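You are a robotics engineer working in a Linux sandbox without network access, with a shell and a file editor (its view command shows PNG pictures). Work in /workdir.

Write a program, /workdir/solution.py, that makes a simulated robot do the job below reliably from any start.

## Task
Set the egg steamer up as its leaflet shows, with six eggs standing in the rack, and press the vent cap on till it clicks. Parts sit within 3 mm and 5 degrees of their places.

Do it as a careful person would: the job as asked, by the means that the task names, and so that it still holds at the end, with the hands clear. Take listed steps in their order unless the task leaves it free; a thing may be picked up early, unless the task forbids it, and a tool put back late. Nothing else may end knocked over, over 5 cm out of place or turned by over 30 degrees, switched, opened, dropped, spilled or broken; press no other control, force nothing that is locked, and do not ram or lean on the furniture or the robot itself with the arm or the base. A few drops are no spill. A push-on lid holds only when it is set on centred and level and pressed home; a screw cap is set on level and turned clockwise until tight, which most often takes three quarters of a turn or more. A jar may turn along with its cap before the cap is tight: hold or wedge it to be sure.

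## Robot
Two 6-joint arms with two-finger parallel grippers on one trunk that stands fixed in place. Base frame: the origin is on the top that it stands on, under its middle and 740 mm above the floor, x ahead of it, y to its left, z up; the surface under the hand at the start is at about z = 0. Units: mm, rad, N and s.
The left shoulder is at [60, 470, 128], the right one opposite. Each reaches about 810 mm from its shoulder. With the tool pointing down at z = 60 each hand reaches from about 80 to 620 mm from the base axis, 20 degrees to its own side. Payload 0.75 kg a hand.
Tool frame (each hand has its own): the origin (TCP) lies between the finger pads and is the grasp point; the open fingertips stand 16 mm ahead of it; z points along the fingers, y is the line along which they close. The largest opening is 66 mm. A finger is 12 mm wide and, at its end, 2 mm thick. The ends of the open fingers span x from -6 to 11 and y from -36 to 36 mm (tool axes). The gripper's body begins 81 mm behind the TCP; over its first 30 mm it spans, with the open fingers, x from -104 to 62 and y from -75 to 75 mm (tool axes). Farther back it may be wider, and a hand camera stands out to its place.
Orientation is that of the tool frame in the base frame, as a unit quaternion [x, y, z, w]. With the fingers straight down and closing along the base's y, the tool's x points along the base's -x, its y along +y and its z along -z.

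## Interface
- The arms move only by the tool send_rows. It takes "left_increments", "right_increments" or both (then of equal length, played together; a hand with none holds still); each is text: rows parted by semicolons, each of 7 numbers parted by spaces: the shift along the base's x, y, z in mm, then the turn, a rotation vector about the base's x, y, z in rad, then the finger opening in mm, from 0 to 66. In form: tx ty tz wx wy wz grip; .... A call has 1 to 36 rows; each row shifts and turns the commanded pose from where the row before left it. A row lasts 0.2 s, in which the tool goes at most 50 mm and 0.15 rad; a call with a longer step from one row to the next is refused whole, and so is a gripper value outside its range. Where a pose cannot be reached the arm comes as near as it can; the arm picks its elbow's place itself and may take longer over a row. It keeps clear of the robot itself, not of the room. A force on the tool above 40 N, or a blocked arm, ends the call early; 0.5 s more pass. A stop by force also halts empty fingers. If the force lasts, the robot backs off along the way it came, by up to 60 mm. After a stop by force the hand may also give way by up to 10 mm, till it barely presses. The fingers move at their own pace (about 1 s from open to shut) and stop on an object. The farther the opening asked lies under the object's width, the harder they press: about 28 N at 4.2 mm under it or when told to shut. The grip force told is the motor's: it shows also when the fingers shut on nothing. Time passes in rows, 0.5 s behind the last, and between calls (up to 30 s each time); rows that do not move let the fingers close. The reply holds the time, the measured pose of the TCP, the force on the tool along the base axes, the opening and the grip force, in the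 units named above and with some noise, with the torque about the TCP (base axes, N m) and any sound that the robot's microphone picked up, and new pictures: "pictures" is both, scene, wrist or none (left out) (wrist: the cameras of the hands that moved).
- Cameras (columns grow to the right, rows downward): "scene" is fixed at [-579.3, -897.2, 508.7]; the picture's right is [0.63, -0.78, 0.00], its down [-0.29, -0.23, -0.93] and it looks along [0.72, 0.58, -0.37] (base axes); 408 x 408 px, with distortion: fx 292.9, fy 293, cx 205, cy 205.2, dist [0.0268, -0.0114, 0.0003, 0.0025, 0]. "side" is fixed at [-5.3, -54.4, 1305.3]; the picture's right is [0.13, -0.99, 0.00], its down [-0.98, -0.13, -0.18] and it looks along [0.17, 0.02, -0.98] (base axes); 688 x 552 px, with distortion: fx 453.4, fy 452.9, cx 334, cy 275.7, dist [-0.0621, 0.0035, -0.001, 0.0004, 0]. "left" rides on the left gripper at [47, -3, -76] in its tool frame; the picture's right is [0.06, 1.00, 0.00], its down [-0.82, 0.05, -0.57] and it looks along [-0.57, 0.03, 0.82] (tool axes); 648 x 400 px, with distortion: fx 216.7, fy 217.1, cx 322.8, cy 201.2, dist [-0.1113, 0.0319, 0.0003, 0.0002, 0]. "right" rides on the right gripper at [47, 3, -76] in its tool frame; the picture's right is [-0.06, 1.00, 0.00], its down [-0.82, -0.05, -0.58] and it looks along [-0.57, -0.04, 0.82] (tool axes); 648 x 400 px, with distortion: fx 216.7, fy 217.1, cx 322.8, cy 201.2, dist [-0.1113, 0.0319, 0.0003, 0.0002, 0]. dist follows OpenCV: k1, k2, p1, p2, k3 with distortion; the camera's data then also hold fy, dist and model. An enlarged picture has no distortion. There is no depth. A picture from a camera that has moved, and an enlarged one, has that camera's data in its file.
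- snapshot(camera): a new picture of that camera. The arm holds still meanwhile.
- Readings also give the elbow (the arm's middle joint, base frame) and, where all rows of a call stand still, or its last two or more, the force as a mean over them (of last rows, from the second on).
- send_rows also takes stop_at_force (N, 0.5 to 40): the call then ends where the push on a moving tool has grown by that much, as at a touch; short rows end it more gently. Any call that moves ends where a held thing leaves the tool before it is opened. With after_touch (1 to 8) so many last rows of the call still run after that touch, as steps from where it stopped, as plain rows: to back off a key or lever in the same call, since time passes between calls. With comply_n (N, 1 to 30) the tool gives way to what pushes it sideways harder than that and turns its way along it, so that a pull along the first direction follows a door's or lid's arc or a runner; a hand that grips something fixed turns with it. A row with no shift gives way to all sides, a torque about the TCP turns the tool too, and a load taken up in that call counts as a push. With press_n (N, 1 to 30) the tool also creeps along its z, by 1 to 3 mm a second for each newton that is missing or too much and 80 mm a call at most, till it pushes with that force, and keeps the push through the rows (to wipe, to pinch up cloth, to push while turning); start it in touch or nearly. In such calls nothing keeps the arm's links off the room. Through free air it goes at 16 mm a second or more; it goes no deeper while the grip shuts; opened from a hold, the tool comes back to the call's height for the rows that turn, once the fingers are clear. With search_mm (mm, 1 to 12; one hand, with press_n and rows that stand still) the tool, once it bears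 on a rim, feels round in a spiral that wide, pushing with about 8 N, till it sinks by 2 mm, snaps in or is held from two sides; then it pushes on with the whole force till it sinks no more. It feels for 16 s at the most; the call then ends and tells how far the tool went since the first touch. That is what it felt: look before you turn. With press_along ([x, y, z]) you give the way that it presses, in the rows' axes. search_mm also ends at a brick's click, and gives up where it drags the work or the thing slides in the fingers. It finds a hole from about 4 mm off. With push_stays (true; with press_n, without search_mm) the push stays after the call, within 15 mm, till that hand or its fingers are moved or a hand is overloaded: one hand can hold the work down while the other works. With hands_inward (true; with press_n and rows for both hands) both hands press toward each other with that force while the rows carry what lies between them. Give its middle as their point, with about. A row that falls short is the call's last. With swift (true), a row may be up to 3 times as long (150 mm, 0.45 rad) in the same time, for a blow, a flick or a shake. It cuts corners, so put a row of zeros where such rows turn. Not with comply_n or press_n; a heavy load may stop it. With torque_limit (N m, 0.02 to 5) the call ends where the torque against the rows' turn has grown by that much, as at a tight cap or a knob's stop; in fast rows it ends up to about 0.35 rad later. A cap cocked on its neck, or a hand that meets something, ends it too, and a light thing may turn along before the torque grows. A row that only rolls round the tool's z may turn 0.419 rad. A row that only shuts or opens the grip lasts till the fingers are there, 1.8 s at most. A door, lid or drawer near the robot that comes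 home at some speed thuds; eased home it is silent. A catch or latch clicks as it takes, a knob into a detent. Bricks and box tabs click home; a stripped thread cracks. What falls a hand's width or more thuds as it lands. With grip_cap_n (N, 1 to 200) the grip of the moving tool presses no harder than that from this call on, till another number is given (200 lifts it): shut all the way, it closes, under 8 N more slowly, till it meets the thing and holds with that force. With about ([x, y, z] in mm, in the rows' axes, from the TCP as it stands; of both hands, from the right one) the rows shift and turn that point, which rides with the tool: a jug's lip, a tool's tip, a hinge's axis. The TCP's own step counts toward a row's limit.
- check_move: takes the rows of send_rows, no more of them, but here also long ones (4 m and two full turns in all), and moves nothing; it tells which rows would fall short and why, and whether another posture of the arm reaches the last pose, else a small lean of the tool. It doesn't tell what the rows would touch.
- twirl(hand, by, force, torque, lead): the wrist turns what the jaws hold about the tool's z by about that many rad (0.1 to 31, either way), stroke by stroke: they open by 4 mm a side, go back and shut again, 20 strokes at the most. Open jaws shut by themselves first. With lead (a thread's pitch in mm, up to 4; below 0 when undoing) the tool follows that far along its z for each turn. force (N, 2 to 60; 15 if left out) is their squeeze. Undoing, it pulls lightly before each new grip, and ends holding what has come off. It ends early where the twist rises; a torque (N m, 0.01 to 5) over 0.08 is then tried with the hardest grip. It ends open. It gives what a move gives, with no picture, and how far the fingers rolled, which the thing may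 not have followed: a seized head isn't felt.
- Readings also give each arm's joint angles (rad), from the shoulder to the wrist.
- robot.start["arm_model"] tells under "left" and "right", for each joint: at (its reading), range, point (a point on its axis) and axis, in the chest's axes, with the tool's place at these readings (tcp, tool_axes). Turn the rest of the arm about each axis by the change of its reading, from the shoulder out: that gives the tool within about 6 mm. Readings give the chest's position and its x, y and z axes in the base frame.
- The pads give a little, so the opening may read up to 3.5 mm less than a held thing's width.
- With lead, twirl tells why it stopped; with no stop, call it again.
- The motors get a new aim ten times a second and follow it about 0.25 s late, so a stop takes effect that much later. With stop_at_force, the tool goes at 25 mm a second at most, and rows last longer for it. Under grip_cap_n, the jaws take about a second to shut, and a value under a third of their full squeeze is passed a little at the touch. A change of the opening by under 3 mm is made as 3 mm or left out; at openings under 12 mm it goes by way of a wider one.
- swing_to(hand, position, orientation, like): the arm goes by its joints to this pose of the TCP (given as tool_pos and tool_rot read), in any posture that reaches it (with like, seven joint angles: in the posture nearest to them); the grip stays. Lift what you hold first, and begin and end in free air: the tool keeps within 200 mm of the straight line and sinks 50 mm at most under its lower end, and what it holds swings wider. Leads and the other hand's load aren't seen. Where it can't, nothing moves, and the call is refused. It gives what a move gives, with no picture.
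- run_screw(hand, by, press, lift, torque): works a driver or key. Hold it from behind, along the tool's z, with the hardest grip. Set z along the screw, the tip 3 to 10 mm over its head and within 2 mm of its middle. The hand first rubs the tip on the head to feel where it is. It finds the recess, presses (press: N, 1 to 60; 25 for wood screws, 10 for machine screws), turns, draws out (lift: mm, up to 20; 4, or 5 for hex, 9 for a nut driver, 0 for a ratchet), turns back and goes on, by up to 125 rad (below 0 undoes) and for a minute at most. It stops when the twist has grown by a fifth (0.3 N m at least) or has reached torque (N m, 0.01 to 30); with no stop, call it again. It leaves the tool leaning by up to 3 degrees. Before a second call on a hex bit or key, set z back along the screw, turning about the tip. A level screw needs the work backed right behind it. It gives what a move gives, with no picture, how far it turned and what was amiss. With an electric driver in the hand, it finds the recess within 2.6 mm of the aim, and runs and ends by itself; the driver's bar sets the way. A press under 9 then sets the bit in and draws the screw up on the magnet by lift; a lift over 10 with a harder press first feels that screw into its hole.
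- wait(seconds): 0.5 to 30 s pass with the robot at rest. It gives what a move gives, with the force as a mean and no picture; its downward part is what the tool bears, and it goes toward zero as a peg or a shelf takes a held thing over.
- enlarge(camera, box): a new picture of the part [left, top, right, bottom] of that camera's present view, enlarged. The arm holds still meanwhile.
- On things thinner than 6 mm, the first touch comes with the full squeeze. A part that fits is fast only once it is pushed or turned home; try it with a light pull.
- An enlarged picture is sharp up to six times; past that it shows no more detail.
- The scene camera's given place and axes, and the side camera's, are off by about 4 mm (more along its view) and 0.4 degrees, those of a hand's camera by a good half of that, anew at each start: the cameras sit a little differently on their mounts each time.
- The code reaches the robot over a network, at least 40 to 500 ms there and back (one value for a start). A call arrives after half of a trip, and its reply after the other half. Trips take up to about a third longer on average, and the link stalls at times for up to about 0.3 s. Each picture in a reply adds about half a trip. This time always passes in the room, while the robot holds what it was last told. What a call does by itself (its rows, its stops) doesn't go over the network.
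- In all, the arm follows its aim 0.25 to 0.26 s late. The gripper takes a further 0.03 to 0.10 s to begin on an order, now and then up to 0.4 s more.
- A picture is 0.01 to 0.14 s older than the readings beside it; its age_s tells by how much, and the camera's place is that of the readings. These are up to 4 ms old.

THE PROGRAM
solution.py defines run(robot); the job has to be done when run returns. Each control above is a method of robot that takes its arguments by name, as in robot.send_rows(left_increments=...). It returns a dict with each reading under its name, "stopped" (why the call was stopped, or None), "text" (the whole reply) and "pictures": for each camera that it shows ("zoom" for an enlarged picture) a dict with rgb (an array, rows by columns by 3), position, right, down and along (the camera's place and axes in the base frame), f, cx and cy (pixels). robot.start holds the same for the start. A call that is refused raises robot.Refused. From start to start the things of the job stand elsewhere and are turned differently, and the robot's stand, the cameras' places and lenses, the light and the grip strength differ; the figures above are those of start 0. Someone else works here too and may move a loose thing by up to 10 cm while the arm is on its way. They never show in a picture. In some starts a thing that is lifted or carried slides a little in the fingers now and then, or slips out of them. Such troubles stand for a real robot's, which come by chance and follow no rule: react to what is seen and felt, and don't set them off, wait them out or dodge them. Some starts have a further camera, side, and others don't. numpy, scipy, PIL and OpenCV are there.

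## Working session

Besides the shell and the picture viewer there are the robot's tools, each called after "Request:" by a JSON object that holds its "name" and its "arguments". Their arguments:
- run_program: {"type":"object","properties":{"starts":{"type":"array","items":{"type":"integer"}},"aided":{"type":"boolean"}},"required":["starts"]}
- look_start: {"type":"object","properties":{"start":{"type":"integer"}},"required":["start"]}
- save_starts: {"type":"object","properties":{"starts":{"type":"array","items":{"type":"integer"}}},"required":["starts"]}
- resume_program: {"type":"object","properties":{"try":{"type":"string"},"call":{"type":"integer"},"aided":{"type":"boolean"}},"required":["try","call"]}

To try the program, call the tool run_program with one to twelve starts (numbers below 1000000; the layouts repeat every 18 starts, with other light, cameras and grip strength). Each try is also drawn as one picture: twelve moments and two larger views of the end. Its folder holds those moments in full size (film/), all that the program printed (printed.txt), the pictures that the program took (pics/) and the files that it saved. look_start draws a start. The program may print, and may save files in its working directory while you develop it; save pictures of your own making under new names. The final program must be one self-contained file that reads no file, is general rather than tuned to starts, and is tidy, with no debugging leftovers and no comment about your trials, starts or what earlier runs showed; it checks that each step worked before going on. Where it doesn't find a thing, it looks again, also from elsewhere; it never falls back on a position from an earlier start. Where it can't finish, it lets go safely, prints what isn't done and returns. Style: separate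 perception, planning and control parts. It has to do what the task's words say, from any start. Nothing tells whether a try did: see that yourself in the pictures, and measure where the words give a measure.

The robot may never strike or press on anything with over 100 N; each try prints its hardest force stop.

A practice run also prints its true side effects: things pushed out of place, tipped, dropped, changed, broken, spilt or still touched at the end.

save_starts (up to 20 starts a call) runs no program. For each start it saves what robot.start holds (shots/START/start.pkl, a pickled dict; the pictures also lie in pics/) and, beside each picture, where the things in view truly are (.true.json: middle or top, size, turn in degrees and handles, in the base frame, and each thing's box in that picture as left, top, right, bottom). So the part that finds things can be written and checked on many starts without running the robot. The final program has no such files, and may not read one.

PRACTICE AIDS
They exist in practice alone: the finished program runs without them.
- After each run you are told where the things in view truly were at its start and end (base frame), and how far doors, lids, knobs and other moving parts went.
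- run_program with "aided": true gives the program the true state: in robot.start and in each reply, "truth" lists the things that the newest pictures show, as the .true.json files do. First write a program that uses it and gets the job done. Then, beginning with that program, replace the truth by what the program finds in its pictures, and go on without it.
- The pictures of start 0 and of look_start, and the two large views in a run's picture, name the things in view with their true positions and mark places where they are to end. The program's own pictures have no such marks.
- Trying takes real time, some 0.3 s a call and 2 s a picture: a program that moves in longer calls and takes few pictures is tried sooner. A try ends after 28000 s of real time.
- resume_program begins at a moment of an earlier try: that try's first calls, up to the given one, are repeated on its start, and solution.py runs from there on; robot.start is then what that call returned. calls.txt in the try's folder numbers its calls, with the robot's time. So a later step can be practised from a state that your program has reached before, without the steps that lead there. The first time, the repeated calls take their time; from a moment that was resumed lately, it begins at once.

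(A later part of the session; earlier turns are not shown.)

Request:
{"name": "run_program", "arguments": {"starts": [250001,250002,250003,250004,250005,250006,250007,250008,250009,250010,250011,250012]}}

```text
start 250001: the program ran to its end; ended at 825 s after 394 calls; force stops 0; side effects: none; picture: runs/042_start250001/film.png
truly, at the start (base frame, mm): steamer base middle [207.0, -50.0, 26.0], turned 23.0 degrees; water dish middle [261.0, 211.0, 10.0], turned -93.0 degrees; egg rack middle [437.0, 234.0, 17.0], turned -76.0 degrees; clear collar middle [126.0, -285.0, 30.0], turned -179.0 degrees; upper tier middle [440.0, -261.0, 18.0], turned -82.0 degrees; omelette cup middle [345.0, -502.0, 13.0], turned 63.0 degrees; omelette cup middle [258.0, -426.0, 13.0], turned -84.0 degrees; steamer lid middle [440.0, -9.0, 32.0], turned -94.0 degrees; white egg middle [81.0, 264.0, 28.0], turned 80.0 degrees; white egg middle [337.0, 472.0, 36.0], turned -3.0 degrees; white egg middle [73.0, 140.0, 28.0], turned 78.0 degrees; white egg middle [586.0, 383.0, 28.0], turned -144.0 degrees; white egg middle [334.0, 414.0, 36.0], turned -3.0 degrees; white egg middle [393.0, 411.0, 36.0], turned -3.0 degrees; vent cap middle [362.0, -413.0, 8.0], turned 105.0 degrees; steamer leaflet middle [639.0, -35.0, 133.0], turned -91.0 degrees
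truly, at the end (base frame, mm): steamer base middle [207.0, -50.0, 26.0], turned 23.0 degrees; water dish middle [205.0, -48.0, 31.0], turned 23.0 degrees; egg rack middle [206.0, -48.0, 60.0], turned -157.0 degrees; clear collar middle [206.0, -48.0, 73.0], turned -157.0 degrees; upper tier middle [206.0, -49.0, 114.0], turned 23.0 degrees; omelette cup middle [160.0, -69.0, 113.0], turned 116.0 degrees; omelette cup middle [252.0, -29.0, 113.0], turned -47.0 degrees; steamer lid middle [206.0, -48.0, 139.0], turned 23.0 degrees; white egg middle [140.0, -44.0, 61.0], turned 83.0 degrees; white egg middle [217.0, -74.0, 63.0], turned -114.0 degrees; white egg middle [163.0, -97.0, 61.0], turned 143.0 degrees; white egg middle [249.0, 2.0, 62.0], turned -60.0 degrees; white egg middle [194.0, -21.0, 62.0], turned -67.0 degrees; white egg middle [271.0, -51.0, 63.0], turned -115.0 degrees; vent cap middle [206.0, -48.0, 169.0], turned 158.0 degrees; whipper bowl middle [280.0, 695.0, 38.0], turned -90.0 degrees
Trying again, as the egg rack is not where it was seen.
The steamer is set up and its vent cap has clicked.

start 250002: the program ran to its end; ended at 1111 s after 440 calls; force stops 0; side effects: none; picture: runs/042_start250002/film.png
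truly, at the start (base frame, mm): steamer base middle [219.0, -226.0, 26.0], turned 75.0 degrees; water dish middle [253.0, -21.0, 10.0], turned -179.0 degrees; egg rack middle [420.0, 24.0, 17.0], turned -89.0 degrees; clear collar middle [270.0, -458.0, 30.0], turned 4.0 degrees; upper tier middle [443.0, -490.0, 18.0], turned -88.0 degrees; omelette cup middle [454.0, -711.0, 13.0], turned -17.0 degrees; omelette cup middle [307.0, -627.0, 13.0], turned -129.0 degrees; steamer lid middle [448.0, -221.0, 32.0], turned -88.0 degrees; white egg middle [281.0, 254.0, 36.0], turned 0.0 degrees; white egg middle [126.0, 192.0, 28.0], turned 103.0 degrees; white egg middle [483.0, 203.0, 28.0], turned -133.0 degrees; white egg middle [200.0, 77.0, 28.0], turned 175.0 degrees; white egg middle [296.0, 124.0, 28.0], turned 8.0 degrees; white egg middle [129.0, 112.0, 28.0], turned -76.0 degrees; vent cap middle [113.0, -638.0, 8.0], turned 142.0 degrees; funnel middle [425.0, 407.0, 61.0], turned -90.0 degrees
truly, at the end (base frame, mm): steamer base middle [219.0, -226.0, 26.0], turned 75.0 degrees; water dish middle [217.0, -226.0, 31.0], turned -106.0 degrees; egg rack middle [217.0, -226.0, 60.0], turned 75.0 degrees; clear collar middle [217.0, -226.0, 73.0], turned 75.0 degrees; upper tier middle [217.0, -227.0, 114.0], turned -105.0 degrees; omelette cup middle [203.0, -275.0, 113.0], turned 132.0 degrees; omelette cup middle [230.0, -178.0, 113.0], turned 4.0 degrees; steamer lid middle [216.0, -227.0, 139.0], turned -105.0 degrees; white egg middle [260.0, -176.0, 63.0], turned -1.0 degrees; white egg middle [245.0, -233.0, 63.0], turned -154.0 degrees; white egg middle [204.0, -161.0, 63.0], turned 61.0 degrees; white egg middle [173.0, -275.0, 62.0], turned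 130.0 degrees; white egg middle [189.0, -218.0, 62.0], turned -129.0 degrees; white egg middle [229.0, -290.0, 61.0], turned -135.0 degrees; vent cap middle [216.0, -227.0, 169.0], turned -71.0 degrees; whipper base middle [299.0, 700.0, 72.0], turned -90.0 degrees
The steamer is set up and its vent cap has clicked.

start 250003: the program ran to its end; ended at 1005 s after 536 calls; force stops 0; side effects: none; picture: runs/042_start250003/film.png
truly, at the start (base frame, mm): steamer base middle [237.0, 13.0, 26.0], turned -92.0 degrees; water dish middle [286.0, 246.0, 10.0], turned -92.0 degrees; egg rack middle [425.0, 235.0, 17.0], turned -92.0 degrees; clear collar middle [223.0, -231.0, 30.0], turned -88.0 degrees; upper tier middle [406.0, -229.0, 18.0], turned -78.0 degrees; omelette cup middle [181.0, -396.0, 13.0], turned -82.0 degrees; omelette cup middle [466.0, -451.0, 13.0], turned 142.0 degrees; steamer lid middle [438.0, 12.0, 32.0], turned -78.0 degrees; white egg middle [285.0, 447.0, 36.0], turned 4.0 degrees; white egg middle [38.0, 164.0, 28.0], turned 124.0 degrees; white egg middle [553.0, 410.0, 28.0], turned 1.0 degrees; white egg middle [116.0, 297.0, 28.0], turned -125.0 degrees; white egg middle [348.0, 394.0, 36.0], turned 4.0 degrees; white egg middle [407.0, 399.0, 36.0], turned 4.0 degrees; vent cap middle [359.0, -440.0, 8.0], turned -170.0 degrees; steamer leaflet middle [637.0, 4.0, 133.0], turned -90.0 degrees
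truly, at the end (base frame, mm): steamer base middle [237.0, 13.0, 26.0], turned -92.0 degrees; water dish middle [239.0, 14.0, 31.0], turned -92.0 degrees; egg rack middle [239.0, 13.0, 60.0], turned -91.0 degrees; clear collar middle [239.0, 13.0, 73.0], turned -92.0 degrees; upper tier middle [238.0, 12.0, 114.0], turned -92.0 degrees; omelette cup middle [240.0, 62.0, 113.0], turned 177.0 degrees; omelette cup middle [236.0, -37.0, 113.0], turned -142.0 degrees; steamer lid middle [238.0, 13.0, 139.0], turned -92.0 degrees; white egg middle [211.0, 73.0, 63.0], turned -11.0 degrees; white egg middle [270.0, 71.0, 62.0], turned 21.0 degrees; white egg middle [268.0, 12.0, 63.0], turned 134.0 degrees; white egg middle [208.0, -45.0, 61.0], turned -61.0 degrees; white egg middle [266.0, -47.0, 63.0], turned 168.0 degrees; white egg middle [210.0, 14.0, 61.0], turned 89.0 degrees; vent cap middle [238.0, 13.0, 169.0], turned 9.0 degrees; whipper bowl middle [280.0, 695.0, 38.0], turned -90.0 degrees
Trying again, as the egg is not where it was seen.
Trying again, as the egg was not plainly standing where it was seen.
Trying again, as the egg is not in its place.
The steamer is set up and its vent cap has clicked.

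start 250004: the program ran to its end; ended at 1245 s after 512 calls; force stops 0; side effects: none; picture: runs/042_start250004/film.png
truly, at the start (base frame, mm): steamer base middle [231.0, -202.0, 26.0], turned 84.0 degrees; water dish middle [211.0, 10.0, 10.0], turned 0.0 degrees; egg rack middle [446.0, 18.0, 17.0], turned -83.0 degrees; clear collar middle [252.0, -452.0, 30.0], turned -81.0 degrees; upper tier middle [448.0, -449.0, 18.0], turned -92.0 degrees; omelette cup middle [137.0, -646.0, 13.0], turned 92.0 degrees; omelette cup middle [289.0, -665.0, 13.0], turned 80.0 degrees; steamer lid middle [447.0, -217.0, 32.0], turned -93.0 degrees; white egg middle [282.0, 267.0, 36.0], turned 2.0 degrees; white egg middle [516.0, 220.0, 28.0], turned 161.0 degrees; white egg middle [400.0, 270.0, 36.0], turned 2.0 degrees; white egg middle [284.0, 209.0, 36.0], turned 2.0 degrees; white egg middle [95.0, 206.0, 28.0], turned 58.0 degrees; white egg middle [402.0, 212.0, 36.0], turned 2.0 degrees; vent cap middle [436.0, -690.0, 8.0], turned -175.0 degrees; funnel middle [425.0, 407.0, 61.0], turned -90.0 degrees
truly, at the end (base frame, mm): steamer base middle [231.0, -202.0, 26.0], turned 84.0 degrees; water dish middle [228.0, -201.0, 31.0], turned 84.0 degrees; egg rack middle [228.0, -202.0, 60.0], turned -96.0 degrees; clear collar middle [228.0, -202.0, 73.0], turned 84.0 degrees; upper tier middle [228.0, -202.0, 114.0], turned -95.0 degrees; omelette cup middle [233.0, -152.0, 113.0], turned 103.0 degrees; omelette cup middle [223.0, -253.0, 113.0], turned 179.0 degrees; steamer lid middle [227.0, -203.0, 139.0], turned -95.0 degrees; white egg middle [250.0, -264.0, 63.0], turned -20.0 degrees; white egg middle [263.0, -146.0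, 62.0], turned 19.0 degrees; white egg middle [199.0, -199.0, 61.0], turned -156.0 degrees; white egg middle [205.0, -140.0, 63.0], turned 72.0 degrees; white egg middle [257.0, -205.0, 63.0], turned 157.0 degrees; white egg middle [193.0, -258.0, 63.0], turned -139.0 degrees; vent cap middle [227.0, -203.0, 169.0], turned -74.0 degrees; whipper base middle [299.0, 700.0, 72.0], turned -90.0 degrees
Trying again, as the egg is not where it was seen.
Trying again, as the egg was not plainly standing where it was seen.
The steamer is set up and its vent cap has clicked.

start 250005: the program ran to its end; ended at 948 s after 402 calls; force stops 0; side effects: none; picture: runs/042_start250005/film.png
truly, at the start (base frame, mm): steamer base middle [283.0, 0.0, 26.0], turned -90.0 degrees; water dish middle [260.0, 190.0, 10.0], turned 178.0 degrees; egg rack middle [446.0, 257.0, 17.0], turned -91.0 degrees; clear collar middle [248.0, -240.0, 30.0], turned 74.0 degrees; upper tier middle [434.0, -246.0, 18.0], turned -89.0 degrees; omelette cup middle [107.0, -337.0, 13.0], turned 95.0 degrees; omelette cup middle [313.0, -444.0, 13.0], turned 70.0 degrees; steamer lid middle [455.0, 0.0, 32.0], turned -90.0 degrees; white egg middle [295.0, 464.0, 36.0], turned 2.0 degrees; white egg middle [354.0, 466.0, 36.0], turned 2.0 degrees; white egg middle [529.0, 426.0, 28.0], turned -26.0 degrees; white egg middle [279.0, 294.0, 28.0], turned 87.0 degrees; white egg middle [105.0, 274.0, 28.0], turned -37.0 degrees; white egg middle [201.0, 298.0, 28.0], turned -159.0 degrees; vent cap middle [300.0, -523.0, 8.0], turned -33.0 degrees; wooden egg stand middle [355.0, 437.0, 11.0], turned 2.0 degrees
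truly, at the end (base frame, mm): steamer base middle [283.0, 0.0, 26.0], turned -90.0 degrees; water dish middle [286.0, 0.0, 31.0], turned -90.0 degrees; egg rack middle [284.0, 0.0, 60.0], turned -90.0 degrees; clear collar middle [284.0, 0.0, 73.0], turned 90.0 degrees; upper tier middle [285.0, -1.0, 114.0], turned -90.0 degrees; omelette cup middle [284.0, 49.0, 113.0], turned -37.0 degrees; omelette cup middle [285.0, -50.0, 113.0], turned 146.0 degrees; steamer lid middle [285.0, -1.0, 139.0], turned -90.0 degrees; white egg middle [255.0, 59.0, 63.0], turned -132.0 degrees; white egg middle [313.0, 59.0, 61.0], turned -180.0 degrees; white egg middle [313.0, 0.0, 62.0], turned 122.0 degrees; white egg middle [256.0, -59.0, 63.0], turned 73.0 degrees; white egg middle [255.0, 0.0, 62.0], turned -142.0 degrees; white egg middle [314.0, -59.0, 62.0], turned 65.0 degrees; vent cap middle [285.0, -1.0, 169.0], turned 117.0 degrees; whipper bowl middle [280.0, 695.0, 38.0], turned -90.0 degrees
Trying again, as the egg rack is not in its place.
The steamer is set up and its vent cap has clicked.

start 250006: the program ran to its end; ended at 955 s after 435 calls; force stops 0; side effects: none; picture: runs/042_start250006/film.png
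truly, at the start (base frame, mm): steamer base middle [243.0, 3.0, 26.0], turned -163.0 degrees; water dish middle [85.0, 216.0, 10.0], turned 172.0 degrees; egg rack middle [427.0, 234.0, 17.0], turned -98.0 degrees; clear collar middle [197.0, -274.0, 30.0], turned -137.0 degrees; upper tier middle [443.0, -261.0, 18.0], turned -89.0 degrees; omelette cup middle [281.0, -518.0, 13.0], turned -56.0 degrees; omelette cup middle [572.0, -479.0, 13.0], turned 95.0 degrees; steamer lid middle [455.0, 0.0, 32.0], turned -90.0 degrees; white egg middle [290.0, 285.0, 28.0], turned -38.0 degrees; white egg middle [332.0, 443.0, 36.0], turned -1.0 degrees; white egg middle [493.0, 402.0, 28.0], turned -167.0 degrees; white egg middle [273.0, 386.0, 36.0], turned -1.0 degrees; white egg middle [82.0, 345.0, 28.0], turned -14.0 degrees; white egg middle [391.0, 385.0, 36.0], turned -1.0 degrees; vent cap middle [407.0, -423.0, 8.0], turned -126.0 degrees; wooden egg stand middle [332.0, 414.0, 11.0], turned -1.0 degrees
truly, at the end (base frame, mm): steamer base middle [243.0, 3.0, 26.0], turned -163.0 degrees; water dish middle [242.0, 0.0, 31.0], turned -163.0 degrees; egg rack middle [242.0, 1.0, 60.0], turned 17.0 degrees; clear collar middle [243.0, 0.0, 73.0], turned -163.0 degrees; upper tier middle [242.0, -1.0, 114.0], turned 17.0 degrees; omelette cup middle [194.0, -16.0, 113.0], turned 66.0 degrees; omelette cup middle [290.0, 14.0, 113.0], turned 160.0 degrees; steamer lid middle [242.0, -1.0, 139.0], turned 17.0 degrees; white egg middle [195.0, -45.0, 62.0], turned -69.0 degrees; white egg middle [234.0, 28.0, 63.0], turned -119.0 degrees; white egg middle [307.0, -9.0, 63.0], turned -179.0 degrees; white egg middle [177.0, 11.0, 63.0], turned 152.0 degrees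; white egg middle [290.0, 46.0, 62.0], turned 108.0 degrees; white egg middle [251.0, -27.0, 63.0], turned -29.0 degrees; vent cap middle [242.0, -1.0, 169.0], turned -76.0 degrees; whipper bowl middle [280.0, 695.0, 38.0], turned -90.0 degrees
The steamer is set up and its vent cap has clicked.

start 250007: the program ran to its end; ended at 1239 s after 486 calls; force stops 0; side effects: none; picture: runs/042_start250007/film.png
truly, at the start (base frame, mm): steamer base middle [278.0, 2.0, 26.0], turned -87.0 degrees; water dish middle [203.0, 277.0, 10.0], turned -169.0 degrees; egg rack middle [382.0, 247.0, 17.0], turned -93.0 degrees; clear collar middle [242.0, -260.0, 30.0], turned -113.0 degrees; upper tier middle [537.0, -311.0, 18.0], turned 177.0 degrees; omelette cup middle [289.0, -534.0, 13.0], turned -108.0 degrees; omelette cup middle [393.0, -453.0, 13.0], turned 1.0 degrees; steamer lid middle [454.0, 25.0, 32.0], turned -86.0 degrees; white egg middle [281.0, 454.0, 36.0], turned 0.0 degrees; white egg middle [340.0, 454.0, 36.0], turned 0.0 degrees; white egg middle [399.0, 454.0, 36.0], turned 0.0 degrees; white egg middle [205.0, 399.0, 28.0], turned -70.0 degrees; white egg middle [258.0, 161.0, 28.0], turned 165.0 degrees; white egg middle [500.0, 432.0, 28.0], turned 3.0 degrees; vent cap middle [57.0, -341.0, 8.0], turned 84.0 degrees; steamer leaflet middle [639.0, 0.0, 133.0], turned -90.0 degrees
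truly, at the end (base frame, mm): steamer base middle [278.0, 2.0, 26.0], turned -87.0 degrees; water dish middle [281.0, 3.0, 31.0], turned 93.0 degrees; egg rack middle [280.0, 3.0, 60.0], turned -87.0 degrees; clear collar middle [280.0, 2.0, 73.0], turned -87.0 degrees; upper tier middle [279.0, 2.0, 114.0], turned 93.0 degrees; omelette cup middle [282.0, -48.0, 113.0], turned 1.0 degrees; omelette cup middle [277.0, 51.0, 113.0], turned -68.0 degrees; steamer lid middle [279.0, 2.0, 139.0], turned -87.0 degrees; white egg middle [251.0, 1.0, 63.0], turned 139.0 degrees; white egg middle [309.0, 5.0, 63.0], turned 48.0 degrees; white egg middle [248.0, 60.0, 61.0], turned -117.0 degrees; white egg middle [312.0, -54.0, 62.0], turned 85.0 degrees; white egg middle [254.0, -58.0, 63.0], turned 139.0 degrees; white egg middle [305.0, 63.0, 62.0], turned -90.0 degrees; vent cap middle [279.0, 2.0, 169.0], turned 178.0 degrees; whipper bowl middle [280.0, 695.0, 38.0], turned -90.0 degrees
Trying again, as the egg is not in its place.
The steamer is set up and its vent cap has clicked.

start 250008: the program ran to its end; ended at 1276 s after 519 calls; force stops 0; side effects: none; picture: runs/042_start250008/film.png
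truly, at the start (base frame, mm): steamer base middle [235.0, 15.0, 26.0], turned -98.0 degrees; water dish middle [211.0, 248.0, 10.0], turned -91.0 degrees; egg rack middle [457.0, 241.0, 17.0], turned -93.0 degrees; clear collar middle [148.0, -236.0, 30.0], turned -12.0 degrees; upper tier middle [417.0, -233.0, 18.0], turned 84.0 degrees; omelette cup middle [504.0, -481.0, 13.0], turned 101.0 degrees; omelette cup middle [210.0, -384.0, 13.0], turned -158.0 degrees; steamer lid middle [435.0, 13.0, 32.0], turned -101.0 degrees; white egg middle [288.0, 456.0, 36.0], turned 3.0 degrees; white egg middle [197.0, 398.0, 28.0], turned -38.0 degrees; white egg middle [406.0, 462.0, 36.0], turned 3.0 degrees; white egg middle [290.0, 398.0, 36.0], turned 3.0 degrees; white egg middle [349.0, 401.0, 36.0], turned 3.0 degrees; white egg middle [589.0, 344.0, 28.0], turned 69.0 degrees; vent cap middle [220.0, -504.0, 8.0], turned 177.0 degrees; wooden egg stand middle [348.0, 430.0, 11.0], turned 3.0 degrees
truly, at the end (base frame, mm): steamer base middle [235.0, 15.0, 26.0], turned -98.0 degrees; water dish middle [237.0, 16.0, 31.0], turned -98.0 degrees; egg rack middle [238.0, 14.0, 60.0], turned -97.0 degrees; clear collar middle [237.0, 14.0, 73.0], turned 83.0 degrees; upper tier middle [237.0, 13.0, 114.0], turned 83.0 degrees; omelette cup middle [231.0, -36.0, 113.0], turned -116.0 degrees; omelette cup middle [244.0, 62.0, 113.0], turned 28.0 degrees; steamer lid middle [237.0, 14.0, 139.0], turned -97.0 degrees; white egg middle [266.0, 11.0, 61.0], turned -7.0 degrees; white egg middle [201.0, -40.0, 61.0], turned -97.0 degrees; white egg middle [216.0, 77.0, 63.0], turned -21.0 degrees; white egg middle [259.0, -48.0, 61.0], turned -7.0 degrees; white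 egg middle [209.0, 18.0, 63.0], turned 100.0 degrees; white egg middle [274.0, 69.0, 62.0], turned 170.0 degrees; vent cap middle [237.0, 14.0, 169.0], turned -43.0 degrees; whipper bowl middle [280.0, 695.0, 38.0], turned -90.0 degrees
Trying again, as the left hand was out of reach.
The steamer is set up and its vent cap has clicked.

start 250009: the program ran to its end; ended at 1015 s after 483 calls; force stops 15, the hardest at 59 N; side effects: none; picture: runs/042_start250009/film.png
truly, at the start (base frame, mm): steamer base middle [173.0, -60.0, 26.0], turned -104.0 degrees; water dish middle [268.0, 175.0, 10.0], turned -89.0 degrees; egg rack middle [425.0, 185.0, 17.0], turned -92.0 degrees; clear collar middle [166.0, -309.0, 30.0], turned 161.0 degrees; upper tier middle [404.0, -302.0, 18.0], turned -87.0 degrees; omelette cup middle [204.0, -486.0, 13.0], turned 121.0 degrees; omelette cup middle [430.0, -504.0, 13.0], turned 48.0 degrees; steamer lid middle [409.0, -59.0, 32.0], turned 106.0 degrees; white egg middle [131.0, 341.0, 28.0], turned 69.0 degrees; white egg middle [569.0, 316.0, 28.0], turned 87.0 degrees; white egg middle [399.0, 404.0, 36.0], turned 0.0 degrees; white egg middle [117.0, 181.0, 28.0], turned -17.0 degrees; white egg middle [340.0, 346.0, 36.0], turned 0.0 degrees; white egg middle [600.0, 228.0, 28.0], turned -117.0 degrees; vent cap middle [641.0, -415.0, 8.0], turned -108.0 degrees; wooden egg stand middle [340.0, 375.0, 11.0], turned 0.0 degrees
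truly, at the end (base frame, mm): steamer base middle [173.0, -60.0, 26.0], turned -104.0 degrees; water dish middle [175.0, -60.0, 31.0], turned -104.0 degrees; egg rack middle [176.0, -61.0, 60.0], turned -104.0 degrees; clear collar middle [176.0, -61.0, 73.0], turned 76.0 degrees; upper tier middle [176.0, -62.0, 114.0], turned -105.0 degrees; omelette cup middle [189.0, -13.0, 113.0], turned -151.0 degrees; omelette cup middle [163.0, -110.0, 113.0], turned 138.0 degrees; steamer lid middle [176.0, -62.0, 139.0], turned 76.0 degrees; white egg middle [189.0, -125.0, 62.0], turned -75.0 degrees; white egg middle [162.0, 4.0, 63.0], turned -180.0 degrees; white egg middle [204.0, -68.0, 63.0], turned -149.0 degrees; white egg middle [133.0, -111.0, 63.0], turned -92.0 degrees; white egg middle [148.0, -54.0, 63.0], turned -149.0 degrees; white egg middle [218.0, -11.0, 62.0], turned -171.0 degrees; vent cap middle [679.0, -464.0, 8.0], turned -103.0 degrees; whipper bowl middle [280.0, 645.0, 38.0], turned -90.0 degrees
Trying again, as the vent cap is not where it was seen.
Trying again, as the right hand was stopped in row 7 (right hand): the force on the tool passed its limit at 46 N (the readings are from after the stop).
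Trying again, as no way was found to take the vent cap.
Trying again, as the right hand was stopped in row 7 (right hand): the force on the tool passed its limit at 46 N (the readings are from after the stop).
Trying again, as the right hand was stopped in row 6 (right hand): the force on the tool passed its limit at 40 N (the readings are from after the stop).
Trying again, as the right hand was stopped in row 6 (right hand): the force on the tool passed its limit at 42 N (the readings are from after the stop).
Trying again, as the right hand was stopped in row 7 (right hand): the force on the tool passed its limit at 40 N (the readings are from after the stop).
Trying again, as the right hand was stopped in row 6 (right hand): the force on the tool passed its limit at 40 N (the readings are from after the stop).
Trying again, as the right hand was stopped in row 7 (right hand): the force on the tool passed its limit at 53 N (the readings are from after the stop).
Trying again, as the right hand was stopped in row 6 (right hand): the force on the tool passed its limit at 44 N (the readings are from after the stop).
Trying again, as the right hand was stopped in row 6 (right hand): the force on the tool passed its limit at 46 N (the readings are from after the stop).
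Trying again, as the right hand was stopped in row 7 (right hand): the force on the tool passed its limit at 54 N (the readings are from after the stop).
Trying again, as the right hand was stopped in row 7 (right hand): the force on the tool passed its limit at 48 N (the readings are from after the stop).
Trying again, as the right hand was stopped in row 2 (right hand): the force on the tool passed its limit at 40 N (the readings are from after the stop).
Trying again, as the right hand was stopped in row 6 (right hand): the force on the tool passed its limit at 42 N (the readings are from after the stop).
Trying again, as the right hand was stopped in row 7 (right hand): the force on the tool passed its limit at 59 N (the readings are from after the stop).
Stopped, as the vent cap could not be set in its place. Not done: vent cap.

start 250010: the program ran to its end; ended at 1143 s after 530 calls; force stops 0; side effects: none; picture: runs/042_start250010/film.png
truly, at the start (base frame, mm): steamer base middle [258.0, -31.0, 26.0], turned -4.0 degrees; water dish middle [209.0, 147.0, 10.0], turned -2.0 degrees; egg rack middle [414.0, 197.0, 17.0], turned -94.0 degrees; clear collar middle [165.0, -245.0, 30.0], turned 12.0 degrees; upper tier middle [421.0, -351.0, 18.0], turned -88.0 degrees; omelette cup middle [259.0, -405.0, 13.0], turned -102.0 degrees; omelette cup middle [358.0, -537.0, 13.0], turned -66.0 degrees; steamer lid middle [455.0, -50.0, 32.0], turned -90.0 degrees; white egg middle [94.0, 338.0, 28.0], turned -43.0 degrees; white egg middle [350.0, 425.0, 36.0], turned -2.0 degrees; white egg middle [409.0, 423.0, 36.0], turned -2.0 degrees; white egg middle [199.0, 299.0, 28.0], turned -55.0 degrees; white egg middle [522.0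, 340.0, 28.0], turned -112.0 degrees; white egg middle [407.0, 365.0, 36.0], turned -2.0 degrees; vent cap middle [581.0, -481.0, 8.0], turned -31.0 degrees; wooden egg stand middle [349.0, 396.0, 11.0], turned -2.0 degrees
truly, at the end (base frame, mm): steamer base middle [258.0, -32.0, 26.0], turned -5.0 degrees; water dish middle [259.0, -29.0, 31.0], turned -5.0 degrees; egg rack middle [259.0, -30.0, 60.0], turned -5.0 degrees; clear collar middle [259.0, -30.0, 73.0], turned -5.0 degrees; upper tier middle [259.0, -31.0, 114.0], turned -5.0 degrees; omelette cup middle [209.0, -27.0, 113.0], turned -76.0 degrees; omelette cup middle [308.0, -36.0, 113.0], turned 78.0 degrees; steamer lid middle [259.0, -30.0, 139.0], turned 175.0 degrees; white egg middle [315.0, -64.0, 63.0], turned -166.0 degrees; white egg middle [261.0, -1.0, 63.0], turned 128.0 degrees; white egg middle [320.0, -6.0, 61.0], turned -65.0 degrees; white egg middle [198.0, -54.0, 61.0], turned -95.0 degrees; white egg middle [256.0, -59.0, 62.0], turned -35.0 degrees; white egg middle [202.0, 4.0, 61.0], turned -35.0 degrees; vent cap middle [259.0, -30.0, 169.0], turned -34.0 degrees; whipper base middle [298.0, 850.0, 72.0], turned -90.0 degrees
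Trying again, as the clear collar is not in its place.
Trying again, as the egg rack is not in its place.
Trying again, as the egg rack is not in its place.
Trying again, as the steamer is not where it was.
Trying again, as the steamer is not where it was.
Trying again, as the steamer is not where it was.
Trying again, as the steamer is not where it was.
The steamer is set up and its vent cap has clicked.

start 250011: the program ran to its end; ended at 1037 s after 503 calls; force stops 0; side effects: none; picture: runs/042_start250011/film.png
truly, at the start (base frame, mm): steamer base middle [193.0, 57.0, 26.0], turned 176.0 degrees; water dish middle [228.0, 263.0, 10.0], turned -93.0 degrees; egg rack middle [384.0, 267.0, 17.0], turned -91.0 degrees; clear collar middle [128.0, -211.0, 30.0], turned 16.0 degrees; upper tier middle [385.0, -211.0, 18.0], turned -92.0 degrees; omelette cup middle [187.0, -373.0, 13.0], turned 17.0 degrees; omelette cup middle [255.0, -486.0, 13.0], turned -93.0 degrees; steamer lid middle [410.0, 27.0, 32.0], turned -91.0 degrees; white egg middle [14.0, 330.0, 28.0], turned -162.0 degrees; white egg middle [255.0, 518.0, 36.0], turned 7.0 degrees; white egg middle [313.0, 526.0, 36.0], turned 7.0 degrees; white egg middle [16.0, 180.0, 28.0], turned -110.0 degrees; white egg middle [573.0, 422.0, 28.0], turned 42.0 degrees; white egg middle [94.0, 281.0, 28.0], turned 92.0 degrees; vent cap middle [354.0, -414.0, 8.0], turned 31.0 degrees; steamer leaflet middle [589.0, 50.0, 133.0], turned -90.0 degrees
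truly, at the end (base frame, mm): steamer base middle [193.0, 57.0, 26.0], turned 176.0 degrees; water dish middle [192.0, 55.0, 31.0], turned -4.0 degrees; egg rack middle [192.0, 55.0, 60.0], turned -4.0 degrees; clear collar middle [192.0, 54.0, 73.0], turned -4.0 degrees; upper tier middle [192.0, 53.0, 114.0], turned -4.0 degrees; omelette cup middle [142.0, 57.0, 113.0], turned -1.0 degrees; omelette cup middle [241.0, 50.0, 113.0], turned 157.0 degrees; steamer lid middle [191.0, 53.0, 139.0], turned 176.0 degrees; white egg middle [190.0, 26.0, 62.0], turned -154.0 degrees; white egg middle [136.0, 88.0, 62.0], turned 144.0 degrees; white egg middle [249.0, 21.0, 62.0], turned -161.0 degrees; white egg middle [253.0, 79.0, 61.0], turned -64.0 degrees; white egg middle [194.0, 84.0, 63.0], turned 98.0 degrees; white egg middle [131.0, 30.0, 61.0], turned 86.0 degrees; vent cap middle [191.0, 53.0, 169.0], turned -123.0 degrees; whipper bowl middle [230.0, 745.0, 38.0], turned -90.0 degrees
Trying again, as the egg is not where it was seen.
Trying again, as the egg was not plainly standing where it was seen.
The steamer is set up and its vent cap has clicked.

start 250012: the program ran to its end; ended at 1046 s after 562 calls; force stops 0; side effects: none; picture: runs/042_start250012/film.png
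truly, at the start (base frame, mm): steamer base middle [243.0, 9.0, 26.0], turned 176.0 degrees; water dish middle [177.0, 214.0, 10.0], turned 87.0 degrees; egg rack middle [377.0, 225.0, 17.0], turned -103.0 degrees; clear collar middle [178.0, -212.0, 30.0], turned 1.0 degrees; upper tier middle [500.0, -364.0, 18.0], turned -20.0 degrees; omelette cup middle [277.0, -339.0, 13.0], turned -57.0 degrees; omelette cup middle [278.0, -483.0, 13.0], turned -52.0 degrees; steamer lid middle [450.0, -69.0, 32.0], turned -90.0 degrees; white egg middle [290.0, 443.0, 36.0], turned -2.0 degrees; white egg middle [349.0, 441.0, 36.0], turned -2.0 degrees; white egg middle [98.0, 327.0, 22.0], turned 41.0 degrees; white egg middle [287.0, 385.0, 36.0], turned -2.0 degrees; white egg middle [175.0, 394.0, 28.0], turned 15.0 degrees; white egg middle [414.0, 524.0, 28.0], turned -94.0 degrees; vent cap middle [202.0, -430.0, 8.0], turned 99.0 degrees; wooden egg stand middle [348.0, 412.0, 11.0], turned -2.0 degrees
truly, at the end (base frame, mm): steamer base middle [243.0, 9.0, 26.0], turned 176.0 degrees; water dish middle [243.0, 7.0, 31.0], turned 176.0 degrees; egg rack middle [243.0, 7.0, 60.0], turned -4.0 degrees; clear collar middle [243.0, 6.0, 73.0], turned -4.0 degrees; upper tier middle [243.0, 6.0, 114.0], turned -4.0 degrees; omelette cup middle [192.0, 9.0, 113.0], turned -60.0 degrees; omelette cup middle [293.0, 3.0, 113.0], turned 77.0 degrees; steamer lid middle [242.0, 6.0, 139.0], turned -4.0 degrees; white egg middle [241.0, -22.0, 62.0], turned -95.0 degrees; white egg middle [300.0, -26.0, 61.0], turned -94.0 degrees; white egg middle [245.0, 36.0, 63.0], turned 65.0 degrees; white egg middle [182.0, -18.0, 62.0], turned -154.0 degrees; white egg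 middle [304.0, 32.0, 61.0], turned -64.0 degrees; white egg middle [186.0, 40.0, 63.0], turned -142.0 degrees; vent cap middle [242.0, 6.0, 169.0], turned -101.0 degrees; whipper bowl middle [280.0, 695.0, 38.0], turned -90.0 degrees
Trying again, as the egg rack is not where it was seen.
Trying again, as the egg rack is not in its place.
Trying again, as the egg was not plainly standing where it was seen.
The steamer is set up and its vent cap has clicked.
```

```bash
cd /workdir; ls runs | tail -15; ls runs/042_start250009; cat runs/042_start250009/printed.txt | tail -60; wc -l runs/042_start250009/calls.txt; ls runs/042_start250009/film runs/042_start250009/pics | tail -50
```

```text
041_start91810
041_start91814
041_start91816
042_start250001
042_start250002
042_start250003
042_start250004
042_start250005
042_start250006
042_start250007
042_start250008
042_start250009
042_start250010
042_start250011
042_start250012
calls.txt
film
film.png
pics
printed.txt
solution.py
Trying again, as the vent cap is not where it was seen.
Trying again, as the right hand was stopped in row 7 (right hand): the force on the tool passed its limit at 46 N (the readings are from after the stop).
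Trying again, as no way was found to take the vent cap.
Trying again, as the right hand was stopped in row 7 (right hand): the force on the tool passed its limit at 46 N (the readings are from after the stop).
Trying again, as the right hand was stopped in row 6 (right hand): the force on the tool passed its limit at 40 N (the readings are from after the stop).
Trying again, as the right hand was stopped in row 6 (right hand): the force on the tool passed its limit at 42 N (the readings are from after the stop).
Trying again, as the right hand was stopped in row 7 (right hand): the force on the tool passed its limit at 40 N (the readings are from after the stop).
Trying again, as the right hand was stopped in row 6 (right hand): the force on the tool passed its limit at 40 N (the readings are from after the stop).
Trying again, as the right hand was stopped in row 7 (right hand): the force on the tool passed its limit at 53 N (the readings are from after the stop).
Trying again, as the right hand was stopped in row 6 (right hand): the force on the tool passed its limit at 44 N (the readings are from after the stop).
Trying again, as the right hand was stopped in row 6 (right hand): the force on the tool passed its limit at 46 N (the readings are from after the stop).
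Trying again, as the right hand was stopped in row 7 (right hand): the force on the tool passed its limit at 54 N (the readings are from after the stop).
Trying again, as the right hand was stopped in row 7 (right hand): the force on the tool passed its limit at 48 N (the readings are from after the stop).
Trying again, as the right hand was stopped in row 2 (right hand): the force on the tool passed its limit at 40 N (the readings are from after the stop).
Trying again, as the right hand was stopped in row 6 (right hand): the force on the tool passed its limit at 42 N (the readings are from after the stop).
Trying again, as the right hand was stopped in row 7 (right hand): the force on the tool passed its limit at 59 N (the readings are from after the stop).
Stopped, as the vent cap could not be set in its place. Not done: vent cap.
483 runs/042_start250009/calls.txt
431_zoom.json
431_zoom.png
438_zoom.json
438_zoom.png
440_zoom.json
440_zoom.png
442_zoom.json
442_zoom.png
445_zoom.json
445_zoom.png
449_zoom.json
449_zoom.png
451_zoom.json
451_zoom.png
454_zoom.json
454_zoom.png
458_right.json
458_right.png
459_zoom.json
459_zoom.png
461_zoom.json
461_zoom.png
467_right.json
467_right.png
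468_zoom.json
468_zoom.png
470_zoom.json
470_zoom.png
475_zoom.json
475_zoom.png
480_zoom.json
480_zoom.png
486_zoom.json
486_zoom.png
491_zoom.json
491_zoom.png
496_zoom.json
496_zoom.png
501_zoom.json
501_zoom.png
506_zoom.json
506_zoom.png
511_zoom.json
511_zoom.png
516_zoom.json
516_zoom.png
524_zoom.json
524_zoom.png
529_zoom.json
529_zoom.png
```

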